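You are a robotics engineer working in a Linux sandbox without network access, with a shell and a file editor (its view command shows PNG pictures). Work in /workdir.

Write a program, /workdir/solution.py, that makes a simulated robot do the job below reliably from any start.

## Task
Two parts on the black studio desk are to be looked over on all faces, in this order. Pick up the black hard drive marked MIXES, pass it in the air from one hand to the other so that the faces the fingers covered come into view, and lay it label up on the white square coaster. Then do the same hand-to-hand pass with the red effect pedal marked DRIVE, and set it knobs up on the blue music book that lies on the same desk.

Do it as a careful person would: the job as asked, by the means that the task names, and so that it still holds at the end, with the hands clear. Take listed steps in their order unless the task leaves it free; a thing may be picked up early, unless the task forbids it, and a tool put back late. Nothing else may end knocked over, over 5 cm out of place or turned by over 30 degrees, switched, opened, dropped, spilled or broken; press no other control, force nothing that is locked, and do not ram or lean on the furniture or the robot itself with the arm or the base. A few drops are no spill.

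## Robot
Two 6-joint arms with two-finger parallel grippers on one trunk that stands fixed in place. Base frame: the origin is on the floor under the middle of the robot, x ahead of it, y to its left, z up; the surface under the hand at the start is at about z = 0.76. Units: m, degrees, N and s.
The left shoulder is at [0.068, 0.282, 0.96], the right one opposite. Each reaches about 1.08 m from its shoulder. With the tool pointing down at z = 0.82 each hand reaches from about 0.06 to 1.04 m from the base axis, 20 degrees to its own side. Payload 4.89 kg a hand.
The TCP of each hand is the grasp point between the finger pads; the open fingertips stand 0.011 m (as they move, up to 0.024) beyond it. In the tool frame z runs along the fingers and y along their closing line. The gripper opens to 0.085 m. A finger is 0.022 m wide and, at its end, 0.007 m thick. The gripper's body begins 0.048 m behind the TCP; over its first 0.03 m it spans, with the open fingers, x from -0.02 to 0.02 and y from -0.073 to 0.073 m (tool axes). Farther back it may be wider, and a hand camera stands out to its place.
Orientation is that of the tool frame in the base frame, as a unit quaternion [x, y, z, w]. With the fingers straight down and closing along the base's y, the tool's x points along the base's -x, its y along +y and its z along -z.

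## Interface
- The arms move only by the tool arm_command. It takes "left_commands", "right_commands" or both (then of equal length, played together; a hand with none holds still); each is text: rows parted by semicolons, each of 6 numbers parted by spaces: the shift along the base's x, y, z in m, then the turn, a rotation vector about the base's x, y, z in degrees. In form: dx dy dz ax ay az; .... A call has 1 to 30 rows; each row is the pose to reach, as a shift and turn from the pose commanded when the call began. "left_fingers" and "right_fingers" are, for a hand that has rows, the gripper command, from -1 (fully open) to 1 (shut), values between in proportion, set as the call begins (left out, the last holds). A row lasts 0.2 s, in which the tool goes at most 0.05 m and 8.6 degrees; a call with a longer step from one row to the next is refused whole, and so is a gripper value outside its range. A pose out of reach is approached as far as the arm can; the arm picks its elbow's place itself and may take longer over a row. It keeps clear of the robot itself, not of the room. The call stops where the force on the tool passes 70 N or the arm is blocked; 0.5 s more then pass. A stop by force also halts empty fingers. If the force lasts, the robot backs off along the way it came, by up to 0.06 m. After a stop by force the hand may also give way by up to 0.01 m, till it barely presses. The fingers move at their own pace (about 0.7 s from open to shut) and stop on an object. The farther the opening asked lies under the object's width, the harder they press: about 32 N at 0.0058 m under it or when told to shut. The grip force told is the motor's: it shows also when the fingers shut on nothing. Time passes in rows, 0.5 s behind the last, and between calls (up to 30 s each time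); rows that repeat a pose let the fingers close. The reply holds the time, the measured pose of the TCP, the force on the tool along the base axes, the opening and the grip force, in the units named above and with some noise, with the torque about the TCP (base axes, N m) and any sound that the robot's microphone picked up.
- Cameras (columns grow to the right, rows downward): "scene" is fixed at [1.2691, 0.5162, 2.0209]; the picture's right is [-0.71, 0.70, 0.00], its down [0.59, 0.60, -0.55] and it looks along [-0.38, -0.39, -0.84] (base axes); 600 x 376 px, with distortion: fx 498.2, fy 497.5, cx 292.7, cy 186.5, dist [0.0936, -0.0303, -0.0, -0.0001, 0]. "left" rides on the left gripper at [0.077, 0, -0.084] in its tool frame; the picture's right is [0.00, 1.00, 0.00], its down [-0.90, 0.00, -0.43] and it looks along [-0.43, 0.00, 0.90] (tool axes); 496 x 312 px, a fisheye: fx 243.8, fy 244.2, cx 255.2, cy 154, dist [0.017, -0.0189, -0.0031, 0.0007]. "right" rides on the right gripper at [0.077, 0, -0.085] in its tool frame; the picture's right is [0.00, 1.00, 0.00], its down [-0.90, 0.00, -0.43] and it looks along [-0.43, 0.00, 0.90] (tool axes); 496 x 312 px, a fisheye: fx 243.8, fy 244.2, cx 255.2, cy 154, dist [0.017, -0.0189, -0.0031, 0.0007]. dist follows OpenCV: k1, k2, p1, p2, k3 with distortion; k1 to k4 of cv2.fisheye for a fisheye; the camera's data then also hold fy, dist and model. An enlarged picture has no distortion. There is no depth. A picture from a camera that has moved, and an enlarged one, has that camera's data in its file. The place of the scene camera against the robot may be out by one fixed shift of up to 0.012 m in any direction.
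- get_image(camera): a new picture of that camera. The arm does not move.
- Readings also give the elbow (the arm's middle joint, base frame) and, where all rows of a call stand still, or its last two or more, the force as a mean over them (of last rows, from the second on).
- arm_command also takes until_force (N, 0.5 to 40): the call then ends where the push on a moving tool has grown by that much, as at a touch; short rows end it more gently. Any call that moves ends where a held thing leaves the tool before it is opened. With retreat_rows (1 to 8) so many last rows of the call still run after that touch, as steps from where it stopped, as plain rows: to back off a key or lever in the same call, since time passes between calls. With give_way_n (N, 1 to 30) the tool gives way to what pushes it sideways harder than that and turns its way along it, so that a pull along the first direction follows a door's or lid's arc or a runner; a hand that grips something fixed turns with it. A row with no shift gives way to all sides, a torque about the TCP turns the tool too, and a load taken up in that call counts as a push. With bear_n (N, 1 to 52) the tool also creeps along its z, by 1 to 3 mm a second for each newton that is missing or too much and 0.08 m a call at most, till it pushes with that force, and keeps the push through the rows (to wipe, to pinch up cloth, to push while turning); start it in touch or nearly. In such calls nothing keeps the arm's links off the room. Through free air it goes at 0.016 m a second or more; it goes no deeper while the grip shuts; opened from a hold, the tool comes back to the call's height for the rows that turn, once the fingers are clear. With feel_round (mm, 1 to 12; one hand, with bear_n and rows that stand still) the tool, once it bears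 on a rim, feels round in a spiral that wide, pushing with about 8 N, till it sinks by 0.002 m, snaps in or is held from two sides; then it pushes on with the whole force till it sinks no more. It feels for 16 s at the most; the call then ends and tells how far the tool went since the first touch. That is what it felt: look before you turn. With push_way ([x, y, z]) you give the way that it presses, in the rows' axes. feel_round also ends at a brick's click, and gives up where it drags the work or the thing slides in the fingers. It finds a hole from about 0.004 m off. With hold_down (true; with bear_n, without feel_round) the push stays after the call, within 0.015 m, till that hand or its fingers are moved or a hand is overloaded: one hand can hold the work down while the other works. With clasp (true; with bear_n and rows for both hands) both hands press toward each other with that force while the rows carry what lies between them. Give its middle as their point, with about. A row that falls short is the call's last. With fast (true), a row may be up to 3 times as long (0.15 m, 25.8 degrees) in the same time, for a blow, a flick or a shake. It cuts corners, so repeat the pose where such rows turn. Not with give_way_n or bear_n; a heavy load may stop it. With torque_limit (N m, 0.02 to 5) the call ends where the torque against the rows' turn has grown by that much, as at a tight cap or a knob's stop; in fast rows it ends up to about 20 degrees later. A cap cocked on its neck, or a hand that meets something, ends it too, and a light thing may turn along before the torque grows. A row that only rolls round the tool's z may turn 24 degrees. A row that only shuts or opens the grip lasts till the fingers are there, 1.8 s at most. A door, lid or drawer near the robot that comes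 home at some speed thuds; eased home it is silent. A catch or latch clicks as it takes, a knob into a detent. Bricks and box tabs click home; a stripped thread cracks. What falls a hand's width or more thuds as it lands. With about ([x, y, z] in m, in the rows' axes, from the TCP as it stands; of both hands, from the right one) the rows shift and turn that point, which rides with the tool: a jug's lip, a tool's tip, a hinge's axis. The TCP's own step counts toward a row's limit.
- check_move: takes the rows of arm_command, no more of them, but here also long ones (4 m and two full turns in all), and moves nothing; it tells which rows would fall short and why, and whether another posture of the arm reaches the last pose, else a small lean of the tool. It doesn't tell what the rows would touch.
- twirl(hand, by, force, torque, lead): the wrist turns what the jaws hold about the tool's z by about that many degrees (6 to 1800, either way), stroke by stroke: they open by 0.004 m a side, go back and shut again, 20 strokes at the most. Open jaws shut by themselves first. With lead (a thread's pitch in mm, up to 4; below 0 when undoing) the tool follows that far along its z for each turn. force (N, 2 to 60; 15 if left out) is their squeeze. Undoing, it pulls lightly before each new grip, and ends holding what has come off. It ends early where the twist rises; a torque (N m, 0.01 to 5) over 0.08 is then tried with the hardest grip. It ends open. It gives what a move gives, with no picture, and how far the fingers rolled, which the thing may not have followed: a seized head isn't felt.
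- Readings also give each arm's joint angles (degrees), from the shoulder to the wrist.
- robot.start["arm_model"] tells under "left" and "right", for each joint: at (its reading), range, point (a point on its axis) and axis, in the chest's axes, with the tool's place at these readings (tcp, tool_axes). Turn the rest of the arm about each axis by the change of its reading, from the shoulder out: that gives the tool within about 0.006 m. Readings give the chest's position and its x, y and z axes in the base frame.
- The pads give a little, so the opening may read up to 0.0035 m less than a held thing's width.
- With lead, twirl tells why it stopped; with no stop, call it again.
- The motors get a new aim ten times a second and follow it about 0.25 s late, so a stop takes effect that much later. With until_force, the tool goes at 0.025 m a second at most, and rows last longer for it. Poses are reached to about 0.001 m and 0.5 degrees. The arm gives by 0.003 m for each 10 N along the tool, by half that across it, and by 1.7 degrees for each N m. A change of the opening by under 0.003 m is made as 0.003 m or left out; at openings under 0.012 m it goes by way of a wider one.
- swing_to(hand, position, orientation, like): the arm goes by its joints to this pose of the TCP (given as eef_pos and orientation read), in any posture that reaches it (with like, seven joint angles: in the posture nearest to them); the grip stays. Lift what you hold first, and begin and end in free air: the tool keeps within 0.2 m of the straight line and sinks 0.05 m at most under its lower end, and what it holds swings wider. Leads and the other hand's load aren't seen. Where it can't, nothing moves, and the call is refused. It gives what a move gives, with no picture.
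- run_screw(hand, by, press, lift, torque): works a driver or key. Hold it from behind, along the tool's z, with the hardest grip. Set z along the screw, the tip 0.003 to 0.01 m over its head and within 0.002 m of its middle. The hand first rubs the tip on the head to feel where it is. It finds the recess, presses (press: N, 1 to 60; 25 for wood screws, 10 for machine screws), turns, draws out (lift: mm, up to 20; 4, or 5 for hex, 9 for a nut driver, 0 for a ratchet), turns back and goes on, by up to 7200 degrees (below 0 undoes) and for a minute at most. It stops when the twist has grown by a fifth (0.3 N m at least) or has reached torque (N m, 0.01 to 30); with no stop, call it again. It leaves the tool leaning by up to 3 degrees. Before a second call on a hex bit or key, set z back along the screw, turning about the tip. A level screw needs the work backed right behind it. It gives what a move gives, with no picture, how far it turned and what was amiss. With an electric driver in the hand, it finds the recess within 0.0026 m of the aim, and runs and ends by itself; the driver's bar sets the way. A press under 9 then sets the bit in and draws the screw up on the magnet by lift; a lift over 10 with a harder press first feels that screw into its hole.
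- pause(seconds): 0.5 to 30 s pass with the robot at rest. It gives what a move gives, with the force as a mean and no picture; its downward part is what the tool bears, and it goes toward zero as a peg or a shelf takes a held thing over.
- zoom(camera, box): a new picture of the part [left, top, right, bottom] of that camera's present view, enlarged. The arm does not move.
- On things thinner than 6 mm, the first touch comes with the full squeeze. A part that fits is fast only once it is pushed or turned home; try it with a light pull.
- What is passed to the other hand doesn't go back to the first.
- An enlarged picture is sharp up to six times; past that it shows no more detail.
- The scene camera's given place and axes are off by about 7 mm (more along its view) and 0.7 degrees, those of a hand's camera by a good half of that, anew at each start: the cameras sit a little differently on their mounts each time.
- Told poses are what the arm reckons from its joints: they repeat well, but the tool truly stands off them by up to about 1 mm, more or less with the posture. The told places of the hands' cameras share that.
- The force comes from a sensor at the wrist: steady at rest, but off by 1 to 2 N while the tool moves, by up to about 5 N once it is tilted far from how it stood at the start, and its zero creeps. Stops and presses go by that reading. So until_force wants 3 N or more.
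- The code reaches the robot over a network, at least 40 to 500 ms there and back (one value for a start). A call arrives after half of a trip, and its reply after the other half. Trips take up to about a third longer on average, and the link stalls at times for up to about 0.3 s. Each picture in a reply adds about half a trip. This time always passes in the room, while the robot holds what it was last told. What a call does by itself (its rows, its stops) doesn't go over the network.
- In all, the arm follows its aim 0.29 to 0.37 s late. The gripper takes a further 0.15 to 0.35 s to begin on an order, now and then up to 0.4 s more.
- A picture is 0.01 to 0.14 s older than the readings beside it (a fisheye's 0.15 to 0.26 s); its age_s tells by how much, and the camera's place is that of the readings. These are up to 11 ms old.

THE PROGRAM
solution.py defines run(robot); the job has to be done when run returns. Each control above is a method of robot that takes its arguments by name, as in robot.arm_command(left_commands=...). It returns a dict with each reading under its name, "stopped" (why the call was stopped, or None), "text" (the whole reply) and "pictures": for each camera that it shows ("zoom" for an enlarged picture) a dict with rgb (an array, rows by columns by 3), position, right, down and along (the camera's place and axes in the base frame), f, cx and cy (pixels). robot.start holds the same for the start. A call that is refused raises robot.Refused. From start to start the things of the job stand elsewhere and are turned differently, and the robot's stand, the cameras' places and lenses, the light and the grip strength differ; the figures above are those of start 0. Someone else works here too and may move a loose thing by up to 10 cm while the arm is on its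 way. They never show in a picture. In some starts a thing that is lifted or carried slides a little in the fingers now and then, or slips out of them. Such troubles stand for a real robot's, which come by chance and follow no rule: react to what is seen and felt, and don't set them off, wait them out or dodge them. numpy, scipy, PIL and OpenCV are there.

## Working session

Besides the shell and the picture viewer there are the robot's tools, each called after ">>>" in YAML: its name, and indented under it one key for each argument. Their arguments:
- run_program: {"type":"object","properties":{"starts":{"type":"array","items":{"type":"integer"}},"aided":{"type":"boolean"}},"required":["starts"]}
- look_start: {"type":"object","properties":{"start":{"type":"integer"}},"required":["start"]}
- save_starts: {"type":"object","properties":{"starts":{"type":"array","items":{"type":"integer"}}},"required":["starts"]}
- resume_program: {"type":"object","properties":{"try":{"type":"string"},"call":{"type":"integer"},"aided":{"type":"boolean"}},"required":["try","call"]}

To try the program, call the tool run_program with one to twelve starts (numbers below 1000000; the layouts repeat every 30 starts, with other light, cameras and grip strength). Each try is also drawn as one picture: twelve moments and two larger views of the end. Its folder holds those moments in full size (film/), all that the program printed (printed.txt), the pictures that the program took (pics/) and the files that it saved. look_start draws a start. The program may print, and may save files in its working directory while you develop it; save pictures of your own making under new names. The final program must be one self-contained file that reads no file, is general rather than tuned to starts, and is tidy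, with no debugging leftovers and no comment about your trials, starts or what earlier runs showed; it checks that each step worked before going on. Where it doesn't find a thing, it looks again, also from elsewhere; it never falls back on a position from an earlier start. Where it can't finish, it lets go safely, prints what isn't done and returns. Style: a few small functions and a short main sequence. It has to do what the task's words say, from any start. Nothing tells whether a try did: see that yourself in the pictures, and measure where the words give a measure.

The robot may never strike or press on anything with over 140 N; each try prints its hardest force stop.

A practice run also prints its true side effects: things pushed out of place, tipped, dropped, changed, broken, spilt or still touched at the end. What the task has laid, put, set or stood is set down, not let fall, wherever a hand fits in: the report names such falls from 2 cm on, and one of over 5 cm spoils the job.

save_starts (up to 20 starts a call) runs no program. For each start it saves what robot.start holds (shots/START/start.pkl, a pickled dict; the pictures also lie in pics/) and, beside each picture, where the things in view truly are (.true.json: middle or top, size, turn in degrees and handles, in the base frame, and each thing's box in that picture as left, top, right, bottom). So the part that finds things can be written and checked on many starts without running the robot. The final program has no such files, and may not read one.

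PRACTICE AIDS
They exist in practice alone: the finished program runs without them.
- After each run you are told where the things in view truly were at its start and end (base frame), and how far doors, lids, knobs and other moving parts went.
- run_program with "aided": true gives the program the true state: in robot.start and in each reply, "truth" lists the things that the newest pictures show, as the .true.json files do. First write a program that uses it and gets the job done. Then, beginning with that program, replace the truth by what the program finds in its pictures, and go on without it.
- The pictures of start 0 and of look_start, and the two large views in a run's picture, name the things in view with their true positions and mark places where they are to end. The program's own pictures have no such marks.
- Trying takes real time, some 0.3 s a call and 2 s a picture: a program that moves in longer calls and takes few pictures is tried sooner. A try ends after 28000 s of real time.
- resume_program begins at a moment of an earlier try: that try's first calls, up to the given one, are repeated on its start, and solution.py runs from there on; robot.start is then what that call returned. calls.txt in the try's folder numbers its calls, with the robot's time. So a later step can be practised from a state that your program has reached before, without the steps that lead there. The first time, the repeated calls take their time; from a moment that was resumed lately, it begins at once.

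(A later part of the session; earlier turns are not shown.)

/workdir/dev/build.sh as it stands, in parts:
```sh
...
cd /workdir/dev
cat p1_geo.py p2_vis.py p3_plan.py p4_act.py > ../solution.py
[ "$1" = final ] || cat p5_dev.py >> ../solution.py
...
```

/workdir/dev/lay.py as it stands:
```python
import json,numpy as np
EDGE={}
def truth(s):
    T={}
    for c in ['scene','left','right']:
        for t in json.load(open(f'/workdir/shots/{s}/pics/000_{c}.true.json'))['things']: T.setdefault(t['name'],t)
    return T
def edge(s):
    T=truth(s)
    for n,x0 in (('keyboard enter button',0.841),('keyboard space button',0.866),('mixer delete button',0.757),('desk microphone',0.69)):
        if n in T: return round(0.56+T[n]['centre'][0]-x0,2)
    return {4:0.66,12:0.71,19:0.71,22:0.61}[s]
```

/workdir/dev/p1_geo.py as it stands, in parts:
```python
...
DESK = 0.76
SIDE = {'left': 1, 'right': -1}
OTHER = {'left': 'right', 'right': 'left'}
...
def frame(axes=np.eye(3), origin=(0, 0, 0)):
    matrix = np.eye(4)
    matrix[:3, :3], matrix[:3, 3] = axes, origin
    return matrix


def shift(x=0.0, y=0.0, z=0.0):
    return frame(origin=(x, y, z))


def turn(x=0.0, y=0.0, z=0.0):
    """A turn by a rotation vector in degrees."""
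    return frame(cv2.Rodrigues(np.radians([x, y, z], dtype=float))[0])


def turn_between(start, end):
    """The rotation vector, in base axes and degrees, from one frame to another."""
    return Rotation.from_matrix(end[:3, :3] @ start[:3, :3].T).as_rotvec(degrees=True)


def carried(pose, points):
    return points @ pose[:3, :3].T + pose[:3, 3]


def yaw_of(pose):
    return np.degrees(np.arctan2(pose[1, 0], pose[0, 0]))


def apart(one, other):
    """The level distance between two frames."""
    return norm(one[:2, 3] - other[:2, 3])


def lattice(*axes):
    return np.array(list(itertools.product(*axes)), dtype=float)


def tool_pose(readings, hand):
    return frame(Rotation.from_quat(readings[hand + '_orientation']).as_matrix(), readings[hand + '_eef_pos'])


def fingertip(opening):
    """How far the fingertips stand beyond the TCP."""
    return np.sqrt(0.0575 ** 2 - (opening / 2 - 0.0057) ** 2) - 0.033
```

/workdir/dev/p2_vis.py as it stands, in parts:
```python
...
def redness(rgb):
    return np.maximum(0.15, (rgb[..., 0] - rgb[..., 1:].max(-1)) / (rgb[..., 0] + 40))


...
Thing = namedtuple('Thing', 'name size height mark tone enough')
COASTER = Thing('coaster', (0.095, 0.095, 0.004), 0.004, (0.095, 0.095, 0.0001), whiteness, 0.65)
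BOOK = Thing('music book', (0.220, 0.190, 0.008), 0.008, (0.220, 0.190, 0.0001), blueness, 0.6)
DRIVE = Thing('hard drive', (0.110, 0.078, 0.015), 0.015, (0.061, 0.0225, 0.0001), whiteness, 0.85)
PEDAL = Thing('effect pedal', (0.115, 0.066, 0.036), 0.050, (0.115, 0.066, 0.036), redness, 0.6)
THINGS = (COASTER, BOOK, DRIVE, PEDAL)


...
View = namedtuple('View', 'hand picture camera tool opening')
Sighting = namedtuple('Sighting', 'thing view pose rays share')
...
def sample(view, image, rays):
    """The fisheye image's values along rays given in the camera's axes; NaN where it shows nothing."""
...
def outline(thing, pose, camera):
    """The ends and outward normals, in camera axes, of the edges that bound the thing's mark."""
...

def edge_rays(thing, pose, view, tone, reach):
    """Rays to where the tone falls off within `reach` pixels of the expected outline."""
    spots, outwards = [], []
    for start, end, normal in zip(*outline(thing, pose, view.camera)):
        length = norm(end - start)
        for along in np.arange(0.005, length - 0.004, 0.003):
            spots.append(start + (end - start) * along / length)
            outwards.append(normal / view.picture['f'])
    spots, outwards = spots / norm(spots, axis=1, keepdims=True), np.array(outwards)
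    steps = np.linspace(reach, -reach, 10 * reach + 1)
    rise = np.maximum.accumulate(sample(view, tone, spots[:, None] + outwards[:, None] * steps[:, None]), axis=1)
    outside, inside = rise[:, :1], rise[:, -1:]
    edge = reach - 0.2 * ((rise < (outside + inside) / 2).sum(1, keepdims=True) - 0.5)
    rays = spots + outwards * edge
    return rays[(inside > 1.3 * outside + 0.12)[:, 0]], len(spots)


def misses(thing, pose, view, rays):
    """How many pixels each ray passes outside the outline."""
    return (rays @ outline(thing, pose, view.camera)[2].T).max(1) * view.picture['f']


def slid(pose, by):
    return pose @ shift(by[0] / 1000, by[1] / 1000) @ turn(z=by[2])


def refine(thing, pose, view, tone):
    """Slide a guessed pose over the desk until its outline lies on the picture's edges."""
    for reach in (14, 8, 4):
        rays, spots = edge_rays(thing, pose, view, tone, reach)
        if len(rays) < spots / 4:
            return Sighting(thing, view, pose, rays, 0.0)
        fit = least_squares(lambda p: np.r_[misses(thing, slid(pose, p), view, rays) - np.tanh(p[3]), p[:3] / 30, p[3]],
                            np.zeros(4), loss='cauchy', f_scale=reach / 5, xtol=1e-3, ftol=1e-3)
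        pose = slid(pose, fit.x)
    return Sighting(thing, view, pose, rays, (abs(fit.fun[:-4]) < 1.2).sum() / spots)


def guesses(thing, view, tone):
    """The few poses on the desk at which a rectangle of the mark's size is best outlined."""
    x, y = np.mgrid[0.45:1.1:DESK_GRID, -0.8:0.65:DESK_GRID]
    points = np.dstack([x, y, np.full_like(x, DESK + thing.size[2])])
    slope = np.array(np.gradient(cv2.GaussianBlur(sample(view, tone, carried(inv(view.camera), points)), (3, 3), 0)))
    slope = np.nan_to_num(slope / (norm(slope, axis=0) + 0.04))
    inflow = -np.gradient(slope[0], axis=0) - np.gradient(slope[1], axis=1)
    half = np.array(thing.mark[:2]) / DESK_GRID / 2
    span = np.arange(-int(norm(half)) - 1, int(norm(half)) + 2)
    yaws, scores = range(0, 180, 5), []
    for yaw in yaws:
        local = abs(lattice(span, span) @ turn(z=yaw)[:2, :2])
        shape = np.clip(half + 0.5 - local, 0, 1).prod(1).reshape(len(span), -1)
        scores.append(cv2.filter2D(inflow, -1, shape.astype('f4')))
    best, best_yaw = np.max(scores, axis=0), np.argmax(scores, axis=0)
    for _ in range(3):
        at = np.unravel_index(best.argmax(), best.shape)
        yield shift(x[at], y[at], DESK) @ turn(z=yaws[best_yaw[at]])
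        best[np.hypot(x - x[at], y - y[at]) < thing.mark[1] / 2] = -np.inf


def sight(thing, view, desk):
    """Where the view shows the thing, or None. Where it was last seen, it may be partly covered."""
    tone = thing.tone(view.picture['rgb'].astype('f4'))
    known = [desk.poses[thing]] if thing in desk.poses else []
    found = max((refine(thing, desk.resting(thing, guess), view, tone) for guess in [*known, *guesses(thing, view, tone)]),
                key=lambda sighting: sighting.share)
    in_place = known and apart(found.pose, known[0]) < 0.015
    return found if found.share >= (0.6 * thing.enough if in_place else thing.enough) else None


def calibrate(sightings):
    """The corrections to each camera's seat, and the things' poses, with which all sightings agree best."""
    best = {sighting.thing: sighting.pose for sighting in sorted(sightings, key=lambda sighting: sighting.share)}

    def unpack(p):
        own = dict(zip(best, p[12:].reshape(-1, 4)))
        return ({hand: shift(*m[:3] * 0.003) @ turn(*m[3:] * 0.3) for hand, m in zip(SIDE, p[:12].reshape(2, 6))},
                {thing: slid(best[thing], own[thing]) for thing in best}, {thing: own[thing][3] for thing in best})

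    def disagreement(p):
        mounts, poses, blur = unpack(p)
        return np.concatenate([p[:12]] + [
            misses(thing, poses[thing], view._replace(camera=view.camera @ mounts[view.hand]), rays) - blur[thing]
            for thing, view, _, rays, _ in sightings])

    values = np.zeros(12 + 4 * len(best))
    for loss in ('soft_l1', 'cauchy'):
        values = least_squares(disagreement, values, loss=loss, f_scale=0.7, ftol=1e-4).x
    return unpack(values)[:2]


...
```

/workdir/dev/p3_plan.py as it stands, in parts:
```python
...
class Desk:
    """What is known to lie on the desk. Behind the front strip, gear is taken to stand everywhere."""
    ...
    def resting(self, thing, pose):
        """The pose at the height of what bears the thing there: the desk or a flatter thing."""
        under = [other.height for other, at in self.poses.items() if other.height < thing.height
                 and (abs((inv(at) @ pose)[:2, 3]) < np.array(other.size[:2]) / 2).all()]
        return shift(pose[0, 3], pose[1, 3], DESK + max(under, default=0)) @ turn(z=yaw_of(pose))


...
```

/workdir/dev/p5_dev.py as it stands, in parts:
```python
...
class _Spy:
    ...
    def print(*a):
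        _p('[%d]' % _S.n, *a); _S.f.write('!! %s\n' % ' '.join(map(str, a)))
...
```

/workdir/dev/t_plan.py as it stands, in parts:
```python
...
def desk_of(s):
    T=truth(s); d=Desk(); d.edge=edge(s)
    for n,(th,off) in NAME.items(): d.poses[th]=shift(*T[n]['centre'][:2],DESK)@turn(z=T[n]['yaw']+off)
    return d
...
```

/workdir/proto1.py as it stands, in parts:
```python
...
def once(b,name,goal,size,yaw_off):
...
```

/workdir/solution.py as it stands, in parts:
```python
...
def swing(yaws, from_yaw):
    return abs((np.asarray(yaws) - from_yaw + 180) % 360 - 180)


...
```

View /workdir/my/m.png

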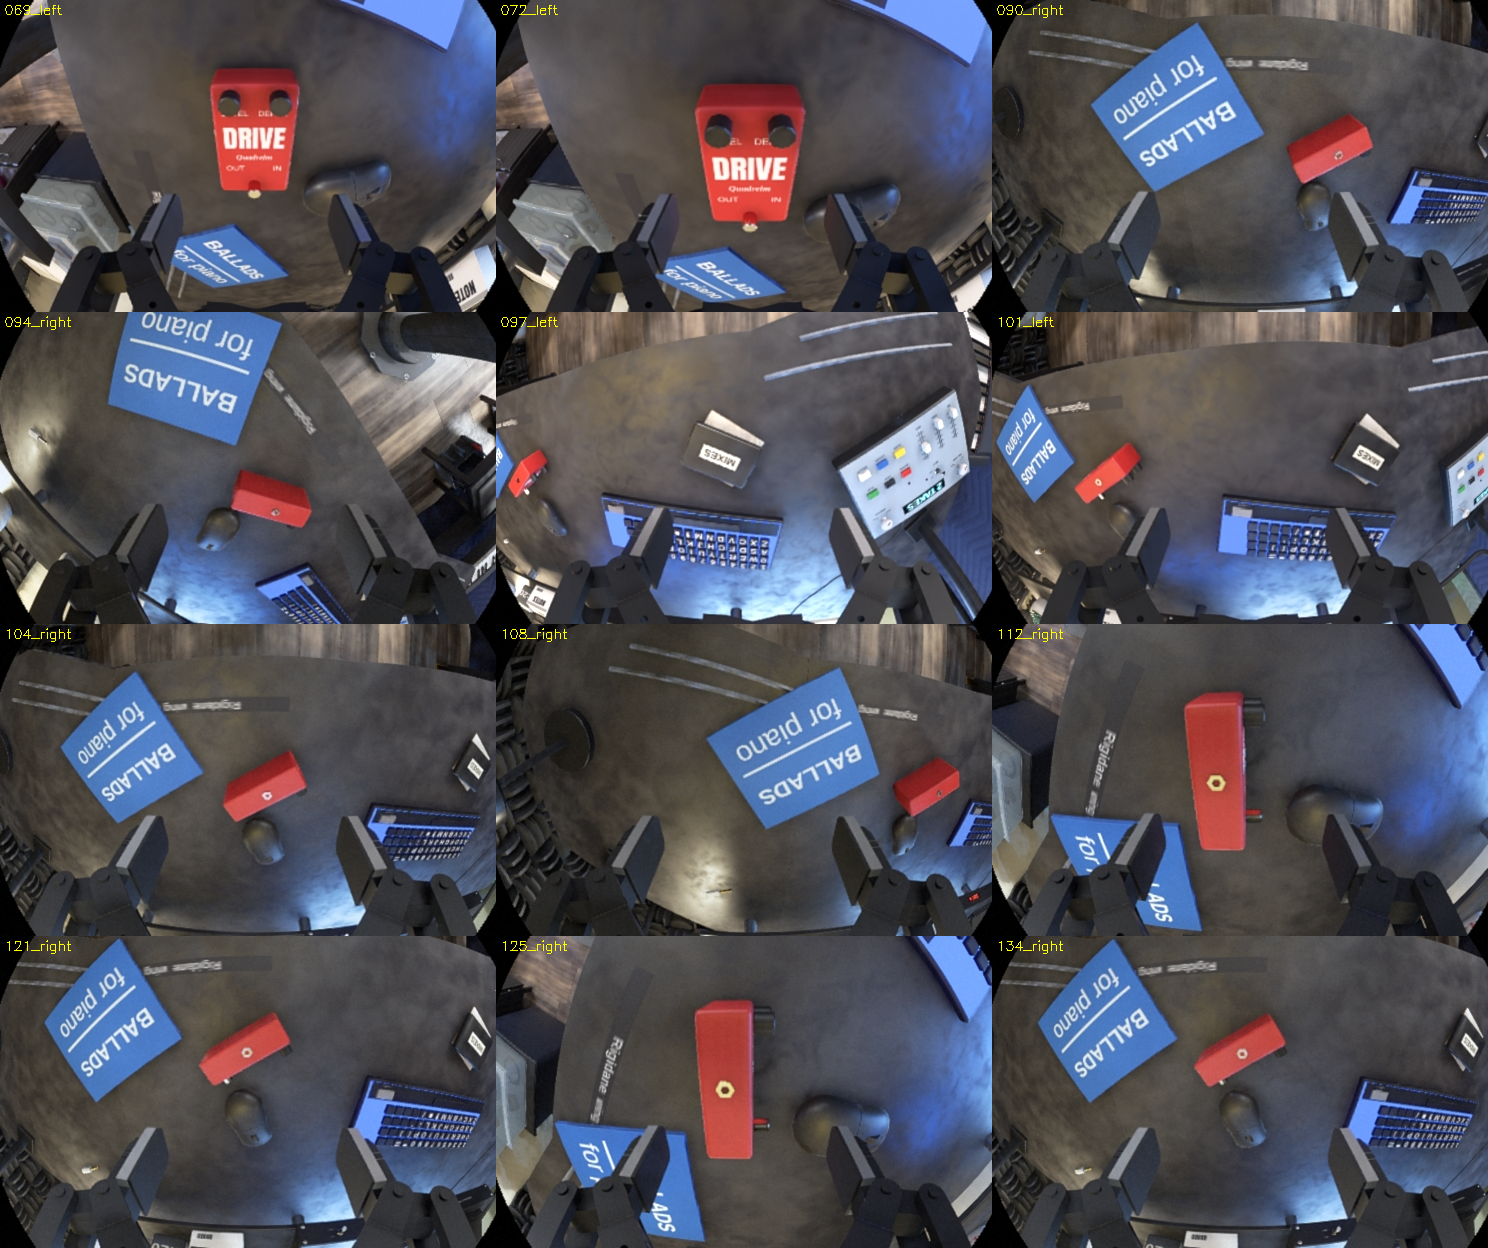

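```bash
cd /workdir && for d in runs/007_start10 runs/008_start0 runs/008_start1 runs/008_start3 runs/008_start6 runs/008_start12 runs/008_start13; do echo == $d; grep -E "get_image|saw coaster|set_down>creep" $d/trace.txt | awk '/set_down/{f=1} /carry_to/{f=1} f' | cut -c1-75 | sed -e "s/get_image {'camera': //" -e 's/   # saw coaster/ C/' -e 's/z0.760//' | head -14 | tr '\n' ';' | cut -c1-700; echo; done; grep -h "TRUE" runs/008_start12/trace.txt | tail -3; grep -h "TRUE effect" runs/008_start12/trace.txt | head -3
```

```text
== runs/007_start10
37 carry_to>look 'left'}; C l 0.6998 0.2846  yaw 17.2 share 0.93;39 set_down>creep t=88.2 | l n=11 [0.6858, 0.3132, 0.8131] w=0.0147 g=20 F=;46 find>look 'left'}; C l 0.6978 0.2832  yaw 17.3 share 0.52;49 find>look 'left'}; C l 0.6978 0.2833  yaw 17.4 share 0.48;52 find>look 'right'};55 find>look 'right'}; C r 0.6981 0.2825  yaw 17.0 share 0.53;59 pick_and_pass>straddle>look 'left'};63 pick_and_pass>straddle>look 'left'};70 find>look 'right'};73 find>look 'right'};

== runs/008_start0
45 carry_to>look 'left'}; C l 0.7421 0.3795  yaw 37.3 share 0.77;46 set_down>creep t=101.2 | l n=16 [0.7326, 0.4061, 0.8131] w=0.0151 g=32 F;53 find>look 'left'}; C l 0.7429 0.3795  yaw 37.4 share 0.45;56 find>look 'right'}; C r 0.7433 0.3770  yaw 37.3 share 0.56;60 pick_and_pass>straddle>look 'left'};63 pick_and_pass>straddle>look 'left'};72 carry_to>look 'right'};73 set_down>creep t=162.3 | r n=16 [0.779, -0.4292, 0.8185] w=0.0359 g=32 F;80 find>look 'right'};83 find>look 'left'}; C l 0.7426 0.3797  yaw 37.4 share 0.47;

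== runs/008_start1
45 carry_to>look 'left'}; C l 0.7140 0.3368  yaw 40.9 share 0.97;46 set_down>creep t=113.1 | l n=16 [0.7057, 0.3647, 0.8147] w=0.0147 g=37 F;53 find>look 'left'}; C l 0.7140 0.3372  yaw 41.0 share 0.48;56 find>look 'right'}; C r 0.7139 0.3363  yaw 41.5 share 0.59;60 pick_and_pass>straddle>look 'left'}; C l 0.7154 0.3384  yaw 40.5 share 0.48;63 pick_and_pass>straddle>look 'left'}; C l 0.7150 0.3383  yaw 40.7 share 0.46;73 find>look 'right'}; C r 0.7141 0.3363  yaw 41.4 share 0.58;77 pick_and_pass>straddle>look 'left'};

== runs/008_start3
31 carry_to>look 'left'}; C l 0.7340 0.3045  yaw 56.6 share 0.90;32 set_down>creep t=73.9 | l n=16 [0.7218, 0.3311, 0.8149] w=0.0149 g=20 F=;39 find>look 'left'};42 find>look 'left'};45 find>look 'left'}; C l 0.7328 0.3039  yaw 56.7 share 0.44;48 find>look 'right'}; C r 0.7335 0.3055  yaw 57.6 share 0.62;52 pick_and_pass>straddle>look 'left'};55 pick_and_pass>straddle>look 'left'};69 find>look 'right'};72 find>look 'right'};75 find>look 'left'};

== runs/008_start6
96 carry_to>look 'left'};97 set_down>creep t=212.3 | l n=16 [0.6364, 0.3739, 0.7875] w=0.0780 g=21 F;102 find>look 'left'}; C l 0.6364 0.3741  yaw 72.8 share 0.49;105 find>look 'right'};109 pick_and_pass>straddle>look 'left'};112 pick_and_pass>straddle>look 'left'};122 find>look 'right'};126 pick_and_pass>straddle>look 'left'};129 pick_and_pass>straddle>look 'left'};139 find>look 'right'};143 pick_and_pass>straddle>look 'left'};146 pick_and_pass>straddle>look 'left'};155 carry_to>look 'right'};

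== runs/008_start12
31 carry_to>look 'left'}; C l 0.7900 0.1155  yaw 64.2 share 0.99;32 set_down>creep t=74.8 | l n=16 [0.781, 0.1443, 0.8142] w=0.0150 g=22 F=[;39 find>look 'left'};42 find>look 'left'};45 find>look 'left'}; C l 0.7905 0.1166  yaw 63.9 share 0.53;48 find>look 'right'}; C r 0.7903 0.1165  yaw 64.0 share 0.62;52 choose_pass>push_closer>straddle>look 'right'};55 choose_pass>push_closer>straddle>look 'right'};62 find>look 'right'}; C r 0.7903 0.1165  yaw 63.7 share 0.46;69 find>look 'right'};

== runs/008_start13
48 carry_to>look 'left'}; C l 0.6669 0.2099  yaw 27.4 share 1.00;49 set_down>creep t=119.4 | l n=16 [0.6623, 0.2394, 0.8136] w=0.0148 g=45 F;56 find>look 'left'};59 find>look 'left'};62 find>look 'left'};65 find>look 'left'}; C l 0.6670 0.2102  yaw 27.4 share 0.42;68 find>look 'right'};75 find>look 'right'};82 find>look 'right'};89 find>look 'right'};96 find>look 'right'};103 find>look 'right'};

      TRUE hard drive ([0.795, 0.112, 0.783], -120.0, 18)
      TRUE hard drive ([0.792, 0.114, 0.771], -119.0, 0)
      TRUE effect pedal ([0.949, -0.244, 0.785], 141.0, 0)
      TRUE effect pedal ([0.857, -0.239, 0.785], 138.0, 0)
      TRUE effect pedal ([0.949, -0.244, 0.785], 141.0, 0)
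```

```bash
cd /workdir/dev && mkdir -p old && cp p*.py old/ && python3 - <<'EOF'
s=open('p2_vis.py').read()
s=s.replace("""THINGS = (COASTER, BOOK, DRIVE, PEDAL)
""","""TIPPED_PEDAL = Thing('effect pedal', (0.115, 0.036, 0.066), 0.066, (0.115, 0.036, 0.066), redness, 0.7)
THINGS = (PEDAL, DRIVE, BOOK, COASTER)
FORMS = {PEDAL: (PEDAL, TIPPED_PEDAL)}
""")
a=s.index('def edge_rays'); b=s.index('def guesses')
s=s[:a]+'''def misses(thing, pose, view, rays):
    """How many pixels each ray passes outside the outline."""
    return (rays @ outline(thing, pose, view.camera)[2].T).max(1) * view.picture['f']


def edge_rays(thing, pose, view, tone, covers, reach):
    """Rays to where the tone falls off within `reach` pixels of the outline, and how many should be found."""
    spots, outwards = [], []
    for start, end, normal in zip(*outline(thing, pose, view.camera)):
        length = norm(end - start)
        for along in np.arange(0.005, length - 0.004, 0.003):
            spots.append(start + (end - start) * along / length)
            outwards.append(normal / view.picture['f'])
    spots, outwards = spots / norm(spots, axis=1, keepdims=True), np.array(outwards)
    bare = np.ones(len(spots), bool)
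    for cover, at in covers:
        bare &= misses(cover._replace(mark=cover.size), at, view, spots) > 1.5
    steps = np.linspace(reach, -reach, 10 * reach + 1)
    rise = np.maximum.accumulate(sample(view, tone, spots[:, None] + outwards[:, None] * steps[:, None]), axis=1)
    outside, inside = rise[:, :1], rise[:, -1:]
    edge = reach - 0.2 * ((rise < (outside + inside) / 2).sum(1, keepdims=True) - 0.5)
    rays = spots + outwards * edge
    return rays[bare & (inside > 1.3 * outside + 0.12)[:, 0]], max(bare.sum(), 0.4 * len(spots))


def slid(pose, by):
    return pose @ shift(by[0] / 1000, by[1] / 1000) @ turn(z=by[2])


def refine(thing, pose, view, tone, covers):
    """Slide a guessed pose over the desk until its outline lies on the picture's edges."""
    for reach in (14, 8, 4):
        rays, expected = edge_rays(thing, pose, view, tone, covers, reach)
        if len(rays) < expected / 4:
            return Sighting(thing, view, pose, rays, 0.0)
        fit = least_squares(lambda p: np.r_[misses(thing, slid(pose, p), view, rays) - np.tanh(p[3]), p[:3] / 30, p[3]],
                            np.zeros(4), loss='cauchy', f_scale=reach / 5, xtol=1e-3, ftol=1e-3)
        pose = slid(pose, fit.x)
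    return Sighting(thing, view, pose, rays, (abs(fit.fun[:-4]) < 1.2).sum() / expected)


'''+s[b:]
a=s.index('def sight('); b=s.index('def calibrate')
s=s[:a]+'''def sight(thing, view, desk):
    """Where the view shows the thing, or None. Where it was last seen, the hand may hide part of it."""
    tone = thing.tone(view.picture['rgb'].astype('f4'))
    known = [desk.poses[thing]] if thing in desk.poses else []
    covers = [(other, at) for other, at in desk.poses.items() if other.height > thing.height and other.name != thing.name]
    found = max((refine(thing, desk.resting(thing, guess), view, tone, covers)
                 for guess in [*known, *guesses(thing, view, tone)]), key=lambda sighting: sighting.share)
    in_place = known and apart(found.pose, known[0]) < 0.015
    return found if found.share >= (0.6 * thing.enough if in_place else thing.enough) else None


def lettering(view, pose):
    """How much the red fades where the top of a pedal in this pose has its white lettering."""
    face = lattice(np.linspace(-0.03, 0.03, 31), np.linspace(-0.025, 0.025, 25), [PEDAL.size[2]])
    tones = sample(view, redness(view.picture['rgb'].astype('f4')), carried(inv(view.camera) @ pose, face)[None])
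    return 1 - np.nanpercentile(tones, 8) / np.nanpercentile(tones, 70)


'''+s[b:]
open('p2_vis.py','w').write(s)
EOF
cat st.py | head -40; cat ../runs/008_start3/pics/090_right.json | head -c 700; echo; head -5 ../runs/008_start3/calls.txt | cut -c1-200
```

```text
import re,collections
w=collections.defaultdict(list); r=collections.defaultdict(list)
for l in open('/tmp/o.txt'):
    for p in l.split('|')[1:]:
        n,sh=p.split()[:2]; (w if 'WRONG' in p else r)[n].append(float(sh))
for n in r: print(n,'wrong',sorted(w[n])[-6:],'right',sorted(r[n])[:14],len(r[n]))
{"position": [0.6184, -0.258, 1.1135], "right": [-0.0053, 1.0, 0.0009], "down": [0.902, 0.0044, 0.4318], "along": [0.4318, 0.0031, -0.902], "f": 243.8, "cx": 255.2, "cy": 154.0, "fy": 244.2, "dist": [0.017, -0.0189, -0.0031, 0.0007], "model": "fisheye", "age_s": 0.179}
1 2.0 s arm_command
2 3.2 s pause
3 3.4 s get_image
4 3.7 s get_image
5 6.7 s arm_command
```

```bash
cd /workdir/dev && cat > t_form.py <<'EOF'
import json,sys,glob,warnings
exec(open('p1_geo.py').read()+open('p2_vis.py').read()+open('p3_plan.py').read())
NOM=frame(np.column_stack([[0,1,0],[-0.902,0,-0.4318],[-0.4318,0,0.902]]),(0.077,0,-0.0845))
def load(f):
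    p=json.load(open(f[:-4]+'.json')); p['rgb']=cv2.imread(f)[...,::-1]
    cam=frame(np.column_stack([p['right'],p['down'],p['along']]),p['position'])
    return View('left' if 'left' in f else 'right',p,cam,cam@inv(NOM),0.083)
if __name__=='__main__':
  for run in sys.argv[1:]:
    d=Desk(); print(run)
    for f in sorted(glob.glob(f'../runs/{run}/pics/*[tr].png'))[:34]:
        v=load(f); o=f.split('/')[-1][:-4].ljust(10)
        for th in (PEDAL,TIPPED_PEDAL,DRIVE,BOOK,COASTER):
            s=sight(th,v,d)
            ok=s and apart(s.pose,v.camera)<1.4*(v.camera[2,3]-DESK)
            if ok:
                o+=' %s %.2f'%({PEDAL:'P',TIPPED_PEDAL:'T',DRIVE:'D',BOOK:'B',COASTER:'C'}[th],s.share)
                if th is PEDAL: o+='(L%.2f)'%lettering(v,s.pose)
                if th is TIPPED_PEDAL:
                    loc=(inv(s.pose)@v.camera)[:3,3]; n=np.sign(loc[1])
                    o+='(L%.2f a%.0f %.3f %.3f)'%(lettering(v,s.pose@shift(0,-n*0.018,0.033)@turn(x=-90*n)),np.degrees(np.arcsin(abs(loc[1])/norm(loc))),*s.pose[:2,3])
                if th is not TIPPED_PEDAL: d.poses[th]=s.pose
        print(o)
EOF
python3 t_form.py 008_start3 008_start13 2>&1
```

```text
008_start3
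000_left   P 0.70(L0.69) D 1.00 C 0.96
000_right  P 0.92(L0.71) D 0.54 B 0.92
003_left   P 0.94(L0.72) C 1.00
004_right  P 0.91(L0.71) B 0.90
008_left   D 1.00 C 1.00
009_right  P 0.93(L0.69) B 0.80
013_left   P 0.94(L0.71) D 1.00 C 1.00
014_right  B 1.00
018_left   D 1.00 C 0.78
024_right  D 1.00
028_right  D 1.00
040_left   C 0.81
051_left   P 0.95(L0.69) D 1.00 C 0.75
055_left   P 0.95(L0.70) D 1.00 C 0.73
059_left   D 1.00 C 0.84
063_right  P 0.95(L0.72) D 1.00 B 0.85 C 0.84
069_left   P 0.73(L0.74)
072_left   P 0.68(L0.74)
090_right  T 0.93(L0.10 a27 0.758 -0.138) B 0.92
094_right  T 1.00(L0.09 a27 0.761 -0.143) B 0.72
097_left   D 1.00 C 0.73
101_left   T 0.93(L0.11 a3 0.765 -0.138) D 1.00 B 0.56 C 0.84
104_right  T 1.00(L0.12 a22 0.757 -0.138) D 1.00 B 1.00 C 0.58
108_right  P 0.71(L0.18) T 1.00(L0.06 a37 0.759 -0.135) B 1.00
112_right 
121_right  P 0.47(L0.70) B 1.00
125_right 
134_right  P 0.49(L0.69) B 1.00
138_right 
142_right 
150_right  P 0.52(L0.69) B 1.00
154_right  P 0.37(L0.70)
162_right  P 0.51(L0.70) B 1.00
166_right 
008_start13
000_left   P 0.77(L0.69) C 1.00
000_right  P 0.73(L0.68) B 0.98
003_left   D 1.00 C 0.95
004_right  P 0.83(L0.72) D 1.00 B 1.00
008_left   C 1.00
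009_right  P 0.92(L0.72) D 1.00 B 0.49
013_left   D 1.00 C 1.00
014_right  P 0.93(L0.73) B 0.86
018_right  P 0.91(L0.73) D 1.00 B 0.65 C 1.00
024_right  D 1.00
028_right  D 1.00
042_right  P 0.90(L0.72) D 1.00 B 0.65 C 1.00
048_right  D 1.00
052_right  D 1.00
065_left   C 0.49
075_left   D 1.00 C 0.88
078_left   D 1.00 C 0.88
082_left   D 1.00 C 0.93
085_left   D 1.00 C 0.86
089_right  P 0.98(L0.72) B 0.90
097_right  P 0.96(L0.72) B 0.90
105_right  P 0.98(L0.72) B 0.90
113_right  P 0.98(L0.72) B 0.90
122_right  P 0.96(L0.72) B 0.90
130_right  P 0.98(L0.72) B 0.90
138_right  P 0.98(L0.72) B 0.90
146_right  P 0.98(L0.72) B 0.90
154_right  P 0.98(L0.72) B 0.90
162_right  P 0.96(L0.72) B 0.90
169_right  P 0.96(L0.72) B 0.90
177_right  P 0.97(L0.72) B 0.90
185_right  P 0.96(L0.72) B 0.90
193_right  P 0.98(L0.72) B 0.90
200_right  P 0.98(L0.72) B 0.90
```

```bash
cd /workdir/dev && python3 - <<'EOF'
s=open('p2_vis.py').read()
s=s.replace("""    in_place = known and apart(found.pose, known[0]) < 0.015
    return found if found.share >= (0.6 * thing.enough if in_place else thing.enough) else None
""","""    in_place = known and apart(found.pose, known[0]) < 0.015
    if found.share < (0.6 if in_place else 1) * thing.enough or thing is PEDAL and not lettered(view, found.pose):
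        return None
    return found
""")
s=s.replace('''def lettering(view, pose):
    """How much the red fades where the top of a pedal in this pose has its white lettering."""''','''def lettered(view, pose):
    """Whether white lettering shows where a pedal in this pose has its top; its underside is plain red."""''')
s=s.replace("return 1 - np.nanpercentile(tones, 8) / np.nanpercentile(tones, 70)","return np.nanpercentile(tones, 8) < 0.6 * np.nanpercentile(tones, 70)")
open('p2_vis.py','w').write(s)

s=open('p1_geo.py').read()
s=s.replace('''def apart(one''','''def swing(yaws, from_yaws):
    return abs((np.asarray(yaws) - from_yaws + 180) % 360 - 180)


def apart(one''')
s=s.replace('''def tool_pose(''','''def best_first(options):
    """Options that begin with their cost, the cheapest first."""
    return sorted(options, key=lambda option: option[0])


def shoulder(hand):
    return shift(0.06, 0.42 * SIDE[hand], 0.96)


def tool_pose(''')
open('p1_geo.py','w').write(s)
EOF
cat > p3_plan.py <<'EOF'

# ---------------------------------------------------------------- room and reach

FULL_OPENING = 0.0853
TILT = 32           # a part is passed and laid down tipped by this much about its length
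PASS_GAP = 0.04
CARRY_GAP = 0.02    # parts are carried low, so that one that slips does not fall far
TRAVEL_GAP = 0.07
HOVER = shift(z=0.1)

# `grip` is the tool's frame in the part's. `side` is the long side (+1 or -1) from which the
# fingers hold top and bottom, or 0 when they come from above and hold the two long sides.
Hold = namedtuple('Hold', 'part grip side')


class Desk:
    """What is known to lie on the desk. Behind the front strip, gear is taken to stand everywhere."""

    def __init__(self, poses=(), edge=1.0):
        self.poses, self.edge = dict(poses), edge

    def form(self, thing):
        """The form in which the thing was last seen, or None."""
        return next((form for form in self.poses if form.name == thing.name), None)

    def note(self, thing, pose):
        """Replace what was known of a thing, keeping its frame the same way round."""
        before = self.poses.pop(self.form(thing), pose)
        self.poses[thing] = pose @ turn(z=180 * (swing(yaw_of(pose), yaw_of(before)) > 90))

    def top(self, place):
        return shift(*self.poses[place][:3, 3]) @ shift(z=place.height)

    def heights(self, points, without=None):
        depth = points[:, 0] - self.edge
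        gear = np.select([depth > 0.42, depth > 0.22], [0.6, 0.04])
        top = np.full(len(points), DESK)
        for thing, pose in self.poses.items():
            outside = (abs(carried(inv(pose), points)[:, :2]) - np.array(thing.size[:2]) / 2).max(1)
            gear[outside < 0.025] = 0
            if not without or thing.name != without.name:
                top[outside < 0.002] = np.maximum(top[outside < 0.002], pose[2, 3] + thing.height)
        return np.maximum(top, DESK + gear)

    def gap(self, pose, points, without=None):
        """The least height of the points, given in `pose`, over whatever lies under them."""
        points = carried(pose, points)
        return (points[:, 2] - self.heights(points, without)).min()

    def resting(self, thing, pose):
        """The pose, laid flat at the height of what bears the thing there: the desk, the coaster or the book."""
        under = [place.height for place, at in self.poses.items()
                 if place in (COASTER, BOOK) and place.height < thing.height
                 and (abs((inv(at) @ pose)[:2, 3]) < np.array(place.size[:2]) / 2).all()]
        return shift(pose[0, 3], pose[1, 3], DESK + max(under, default=0)) @ turn(z=yaw_of(pose))


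def hand_points(opening):
    """Points on the outside of the fingers, gripper, camera and wrist, in the tool's frame."""
    ends, half = np.array([-1, 1]), opening / 2
    return np.vstack([lattice(ends * 0.011, np.r_[ends * half, ends * (half + 0.007)], [fingertip(opening)]),
                      lattice(ends * 0.016, ends * (half + 0.018), [-0.022]),
                      lattice(ends * 0.022, [-half - 0.031, 0, half + 0.031], [-0.048, -0.078]),
                      lattice([0.06, 0.1], ends * 0.025, [-0.07, -0.11]),
                      lattice([-0.05, 0, 0.05], [-0.05, 0, 0.05], [-0.13, -0.19, -0.25])])


def part_points(part):
    return lattice(np.linspace(-0.5, 0.5, 5), np.linspace(-0.5, 0.5, 3), [0]) * part.size


def grip_width(hold):
    return hold.part.size[2 if hold.side else 1]


def approach_opening(part):
    return min(FULL_OPENING, part.size[1] + 0.014)


def strain(hand, poses):
    """How near tool poses take the arm to its limits: 0 at ease, infinite where it cannot go."""
    side, poses = SIDE[hand], np.asarray(poses)
    across, along = poses[..., :3, 0], poses[..., :3, 2]
    wrist = poses[..., :3, 3] - 0.242 * along - shoulder(hand)[:3, 3]
    heading = (np.arctan2(wrist[..., 1], wrist[..., 0])
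               + side * np.arcsin(np.minimum(1, 0.134 / norm(wrist[..., :2], axis=-1))))
    hinge = np.stack([-np.sin(heading), np.cos(heading), 0 * heading], -1)
    link = np.cross(along, hinge)
    link /= norm(link, axis=-1, keepdims=True)
    forearm_end = wrist - 0.1 * link + 0.134 * side * hinge
    reach = norm(forearm_end, axis=-1)
    bend = abs(np.degrees(np.arcsin((along * hinge).sum(-1))))
    roll = abs(np.degrees(np.arccos(np.clip(-(across * link).sum(-1), -1, 1))))
    possible = (reach < 0.808) & (bend < 68) & (roll < 165) & (forearm_end[..., 2] + shoulder(hand)[2, 3] > DESK + 0.09)
    return np.where(possible, 30 * np.maximum(0, reach - 0.76) + (roll / 150) ** 4 + (bend / 70) ** 4, np.inf)


def glide(start, end, step=0.04, long_way=False):
    """Even rows from one pose to another, turning about the vertical and tipping at once."""
    quaternion = Rotation.from_matrix(end[:3, :3] @ start[:3, :3].T).as_quat(canonical=True)
    yaw = np.degrees(2 * np.arctan2(quaternion[2], quaternion[3]))
    yaw -= 360 * np.sign(yaw) * long_way
    tip, way = turn_between(start, turn(z=-yaw) @ end), end[:3, 3] - start[:3, 3]
    count = int(np.ceil(max(norm(way) / step, np.hypot(yaw, norm(tip)) / 7.5, 1)))
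    return [frame((turn(z=yaw * f) @ turn(*tip * f) @ start)[:3, :3], start[:3, 3] + way * f)
            for f in np.arange(1, count + 1) / count]


def route(desk, hand, start, end, hold=None):
    """Rows that take a hand, and what it holds, over everything on the way; None if the arm can't."""
    points, gap, part = hand_points(FULL_OPENING), TRAVEL_GAP, None
    if hold:
        points = np.vstack([hand_points(grip_width(hold)), carried(inv(hold.grip), part_points(hold.part))])
        gap, part = CARRY_GAP, hold.part
    for long_way in (False, True):
        stops = [start] + glide(start, end, 0.035, long_way)
        lifts = np.pad([max(0, gap - desk.gap(pose, points, part)) for pose in stops], 1)
        stops = [start] + [shift(z=lifts[i:i + 3].max()) @ pose for i, pose in enumerate(stops)] + [end]
        if lifts.max() < 0.15 and strain(hand, stops[3:]).max() < np.inf:
            legs = [(a, b) for a, b in zip(stops, stops[1:]) if not np.allclose(a, b, atol=5e-4)]
            return [row for a, b in legs for row in glide(a, b, 0.046)] or [end]
    return None


# ---------------------------------------------------------------- planning

Pass = namedtuple('Pass', 'giver first second meeting')
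Push = namedtuple('Push', 'hand hold moves')
GIVING_OFFSET = 0.026


def side_holds(desk, hand, part, pose, offset=0):
    """(cost, hold, end) for the grips on the part's long sides, `offset` toward one end, that fit in."""
    _, width, thickness = part.size
    points = np.vstack([hand_points(width), hand_points(approach_opening(part))])
    for end, lean, flip in itertools.product((1, -1), (0, 15, 30, 45, 58)[bool(offset):], (0, 180)):
        slope = np.sin(np.radians(lean))
        grip = (shift(end * (offset - 0.008 * slope), 0, max(0.0025, thickness - 0.024) + 0.011 * slope)
                @ turn(y=180 + end * lean) @ turn(z=flip) @ shift(z=-fingertip(width)))
        lift = max(0, 0.002 - desk.gap(pose @ grip, points, part))
        grip = shift(z=lift) @ grip
        cost = strain(hand, [pose @ grip, HOVER @ pose @ grip]).max() + (lean / 40) ** 2 + 200 * lift
        camera_on_top = grip[2, 0] > 0
        if cost < np.inf and lift < thickness / 3 and (lean <= 30 or camera_on_top):
            yield cost, Hold(part, grip, 0), end


def face_hold(part, end, side, flip):
    """The grip on top and bottom, from one long side and toward the end that the other hand leaves free."""
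    _, width, thickness = part.size
    return Hold(part, shift(-end * 0.018, side * (width / 2 - 0.021 + fingertip(thickness)), thickness / 2)
                @ turn(x=90 * side) @ turn(z=flip), side)


def on_side(knobs):
    """The pedal's own frame in that of the tipped pedal, whose knobs point to the side +1 or -1."""
    return shift(0, -knobs * PEDAL.size[2] / 2, PEDAL.size[1] / 2) @ turn(x=-90 * knobs)


def tipping(part, side):
    """The turn that raises one long side of a part about the opposite bottom edge."""
    hinge = shift(y=-side * part.size[1] / 2)
    return hinge @ turn(x=side * TILT) @ inv(hinge)


def tool_at(pose, hold):
    """The tool's pose when the held part first touches down to come to lie in `pose`."""
    return pose @ tipping(hold.part, hold.side) @ hold.grip


def landings(desk, hand, hold, middle):
    """(cost, pose) for the ways in which the hand can set its part down on a spot."""
    points = hand_points(grip_width(hold) + (0.04 if hold.side else 0.007))
    for yaw in range(0, 360, 10):
        pose = middle @ turn(z=yaw) @ shift(y=-0.004 * hold.side)    # the lower finger draws it back a little
        tool = tool_at(pose, hold)
        cost = strain(hand, [tool, shift(z=0.05) @ tool]).max() + 3 * max(0, 0.4 * abs(hold.side) - tool[0, 2])
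        gap = min(desk.gap(tool, points, hold.part), desk.gap(pose, part_points(hold.part), hold.part))
        if cost < np.inf and gap > -0.002:
            yield cost, pose


def landing(desk, hand, start, hold, middle):
    """The best pose on a spot to which the hand can carry its part from `start`, or None."""
    yaw = yaw_of(start @ inv(hold.grip))
    options = ((cost + swing(yaw_of(pose), yaw) / 120, pose) for cost, pose in landings(desk, hand, hold, middle))
    for _, pose in best_first(options):
        if route(desk, hand, start, shift(z=CARRY_GAP) @ tool_at(pose, hold), hold):
            return pose
    return None


def meeting_spots(desk, part, pose):
    """(cost, yaw, flat pose) for places on the free desk over which a part can change hands."""
    for y, yaw in itertools.product(np.arange(-0.25, 0.26, 0.05), range(0, 360, 15)):
        spot = shift(desk.edge + 0.125, y, DESK) @ turn(z=yaw)
        crowding = sum(max(0, 0.075 + norm(thing.size[:2]) / 2 - apart(spot, at)) * (10 + 400 * thing.height)
                       for thing, at in desk.poses.items() if thing is not part)
        yield crowding + 3 * apart(spot, pose) + 20 * y ** 2 + swing(yaw, yaw_of(pose)) / 90, yaw, spot


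def pass_options(desk, part, pose, place, first_hand):
    """(cost, plan) for the choices of hands, grips and meeting place that both arms can reach."""
    spot_costs, yaws, spots = map(np.array, zip(*meeting_spots(desk, part, pose)))
    for giver, taker in OTHER.items():
        holds = list(side_holds(desk, giver, part, pose, GIVING_OFFSET))
        role_cost = 25 * max(0, apart(desk.poses[place], shoulder(taker)) - 0.8) + 5 * (taker == first_hand)
        for end, side, flip in itertools.product((1, -1), (1, -1), (0, 180)):
            second = face_hold(part, end, side, flip)
            lay_costs = [cost + swing(yaws, yaw_of(lay)) / 120
                         for cost, lay in landings(desk, taker, second, desk.top(place))]
            meetings = shift(z=PASS_GAP) @ spots @ tipping(part, side)
            takes = meetings @ second.grip
            costs = (spot_costs + role_cost + np.min(lay_costs, axis=0, initial=np.inf)
                     + strain(taker, takes) + strain(taker, takes @ shift(z=-0.1)))
            for hold_cost, first, _ in (option for option in holds if option[2] == end):
                gives = meetings @ first.grip
                wrists_apart = SIDE[giver] * ((gives - takes) @ (0, 0, -0.24, 1))[:, 1]
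                totals = hold_cost + costs + strain(giver, gives) + 15 * np.maximum(0, 0.28 - wrists_apart)
                for i in np.flatnonzero((totals < np.inf) & (wrists_apart > 0.12)):
                    yield totals[i], Pass(giver, first, second, meetings[i])


def plan_pass(desk, part, pose, place, first_hand=None):
    """The easiest pass whose ways are all free, with its cost; (inf, None) if there is none."""
    for cost, plan in best_first(pass_options(desk, part, pose, place, first_hand))[:60]:
        giver, first, second, meeting = plan
        lift = max(0, 0.03 - desk.gap(meeting, part_points(part), part),
                   0.015 - desk.gap(meeting @ first.grip, hand_points(FULL_OPENING), part),
                   0.015 - desk.gap(meeting @ second.grip, hand_points(part.size[2] + 0.04), part))
        meeting = shift(z=lift) @ meeting
        if (lift < 0.01 and route(desk, giver, pose @ first.grip, meeting @ first.grip, first)
                and landing(desk, OTHER[giver], meeting @ second.grip, second, desk.top(place)) is not None):
            return cost, plan._replace(meeting=meeting)
    return np.inf, None


def slides(room, part, edge):
    """(cost, moves) for the ways to turn a part where it lies and then slide it sideways over free desk."""
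    start, points = room.poses[part], part_points(part) * 1.1

    def free(pose):
        return room.gap(pose, points, part) > -0.001 and pose[0, 3] >= min(edge + 0.05, start[0, 3])

    for yaw, way in itertools.product((0, 25, -25, 50, -50, 75, -75), (1, -1)):
        cost, moves = abs(yaw) / 25, glide(np.eye(4), turn(z=yaw))
        if yaw and not all(free(start @ move) for move in moves):
            continue
        while len(moves) < 25 and free(start @ (move := moves[-1] @ shift(y=0.02 * way))):
            cost, moves = cost + 0.1 + 10 * max(0, (start @ move)[0, 3] - edge - 0.16), moves + [move]
            yield cost, moves


def plan_push(desk, part, receiver, offset):
    """The push by either hand after which `receiver` takes the part most easily; None if none helps."""
    start, points = desk.poses[part], hand_points(approach_opening(part))
    room = Desk(desk.poses, max(desk.edge, start[0, 3] - 0.13))    # as far back as the part lies, there is room

    def trouble(pose):
        return min([10 + 20 * apart(pose, shoulder(receiver))]
                   + [cost for cost, _, _ in side_holds(desk, receiver, part, pose, offset)])

    holds = best_first((cost, hand, hold) for hand in SIDE for cost, hold, _ in side_holds(desk, hand, part, start))
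    options = [(cost + trouble(start @ moves[-1]), moves) for cost, moves in slides(room, part, desk.edge)]
    for _, moves in best_first([(trouble(start) - 0.5, None)] + options):
        for _, hand, hold in holds if moves else ():
            tools = list(start @ np.array(moves) @ hold.grip)
            if (strain(hand, tools + [HOVER @ tools[-1]]).max() < np.inf
                    and all(room.gap(tool, points, part) > 0.001 for tool in tools)):
                return Push(hand, hold, moves)
        if not moves:
            return None
EOF
cat > t_push.py <<'EOF'
import time,sys
from t_plan import *
from multiprocessing import Pool
def solve(d,part,place,log):
    for k in range(4):
        pose=d.poses[part]
        c,p=plan_pass(d,part,pose,place)
        if c>4:
            taker='left' if d.poses[place][1,3]>0 else 'right'
            push=plan_push(d,part,OTHER[taker],GIVING_OFFSET)
            if push and (p is None or plan_pass(d,part,pose@push.moves[-1],place)[0]+2<c):
                e=pose@push.moves[-1]
                log.append('c%.1f push %s turn %.0f dist %.2f ->(%.2f %.2f)'%(c,push.hand[0],yaw_of(push.moves[-1]),apart(e,pose),*e[:2,3]))
                d.note(part,e); continue
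        if p: log.append('pass %s c%.1f far %.2f'%(p.giver[0],c,apart(d.poses[place],shoulder(OTHER[p.giver])))); return True
        log.append('NONE'); return False
    log.append('LOOP'); return False
def one(a):
    s,seed=a; rng=np.random.default_rng(seed*100+s); d=desk_of(s); out=[]
    for part,place in ((DRIVE,COASTER),(PEDAL,BOOK)):
        if seed:
            for _ in range(200):
                ang=rng.uniform(0,2*np.pi); r=rng.uniform(0.04,0.1)
                q=shift(r*np.cos(ang),r*np.sin(ang))@d.poses[part]@turn(z=rng.uniform(-15,15))
                room=Desk(d.poses,d.edge+0.09)
                if q[0,3]>d.edge+0.04 and room.gap(q,part_points(part)*1.1,part)>-0.001: d.poses[part]=q; break
        log=[]; q=d.poses[part]; t0=time.time(); solve(d,part,place,log)
        out.append('%2d/%d e%.2f %s (%.2f %.2f y%4.0f): %s  %.1fs'%(s,seed,d.edge,part.name[-5:],*q[:2,3],yaw_of(q),'; '.join(log),time.time()-t0))
        d.poses[part]=shift(z=place.height)@d.poses[place]
    return out
if __name__=='__main__':
    seeds=range(int(sys.argv[1]),int(sys.argv[2]))
    with Pool(4) as P:
        R=[l for o in P.map(one,[(s,k) for k in seeds for s in range(30)]) for l in o]
    open('/tmp/push.txt','w').write('\n'.join(R))
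    print(len(R),'cases',sum('push' in l for l in R),'pushes',sum('NONE' in l or 'LOOP' in l for l in R),'fail')
EOF
nproc; OMP_NUM_THREADS=1 python3 t_push.py 0 1; grep -E "push|NONE|LOOP|far (0.8[5-9]|0.9|1.)|c[4-9]\." /tmp/push.txt
```

```text
2
60 cases 6 pushes 0 fail
 0/0 e0.66 drive (0.75 0.17 y -47): c7.5 push l turn 0 dist 0.04 ->(0.72 0.15); pass r c2.8 far 0.69  1.8s
 7/0 e0.56 drive (0.70 0.26 y 157): pass r c4.3 far 0.63  1.2s
11/0 e0.56 drive (0.73 0.20 y -54): c5.9 push l turn 0 dist 0.06 ->(0.68 0.17); pass r c2.0 far 0.59  1.9s
12/0 e0.71 pedal (0.86 -0.24 y-132): cinf push r turn -25 dist 0.16 ->(0.79 -0.09); pass l c1.8 far 0.73  1.3s
13/0 e0.56 pedal (0.67 -0.30 y-143): cinf push r turn 0 dist 0.08 ->(0.62 -0.24); pass l c2.7 far 0.67  1.1s
16/0 e0.61 pedal (0.72 -0.38 y -15): c7.0 push r turn 0 dist 0.10 ->(0.74 -0.28); pass l c2.6 far 0.73  2.1s
29/0 e0.61 pedal (0.79 -0.21 y-158): c5.7 push r turn 0 dist 0.08 ->(0.76 -0.14); pass l c1.8 far 0.67  1.0s
```

```bash
cd /workdir/dev && sed -i 's/Pool(4)/Pool(2)/' t_push.py && OMP_NUM_THREADS=1 python3 t_push.py 1 13; grep -E "NONE|LOOP|push.*push|far (0.8[5-9]|0.9|1.)|pass . c([5-9]|1[0-9])\." /tmp/push.txt
```

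```text
720 cases 55 pushes 0 fail
 4/1 e0.66 drive (0.74 0.31 y 105): pass l c5.0 far 0.92  0.7s
13/1 e0.56 pedal (0.61 -0.34 y-128): pass l c5.7 far 0.67  0.3s
 4/2 e0.66 drive (0.74 0.28 y 111): pass l c4.8 far 0.92  0.7s
 4/4 e0.66 drive (0.76 0.28 y  85): pass r c5.0 far 0.84  0.4s
 4/6 e0.66 drive (0.76 0.25 y 112): pass l c4.7 far 0.92  0.6s
16/10 e0.61 pedal (0.79 -0.40 y  -9): cinf push r turn 0 dist 0.10 ->(0.80 -0.31); c7.0 push r turn 0 dist 0.04 ->(0.81 -0.27); pass l c3.8 far 0.73  1.2s
 4/12 e0.66 drive (0.77 0.32 y  97): pass l c5.2 far 0.92  0.7s
```

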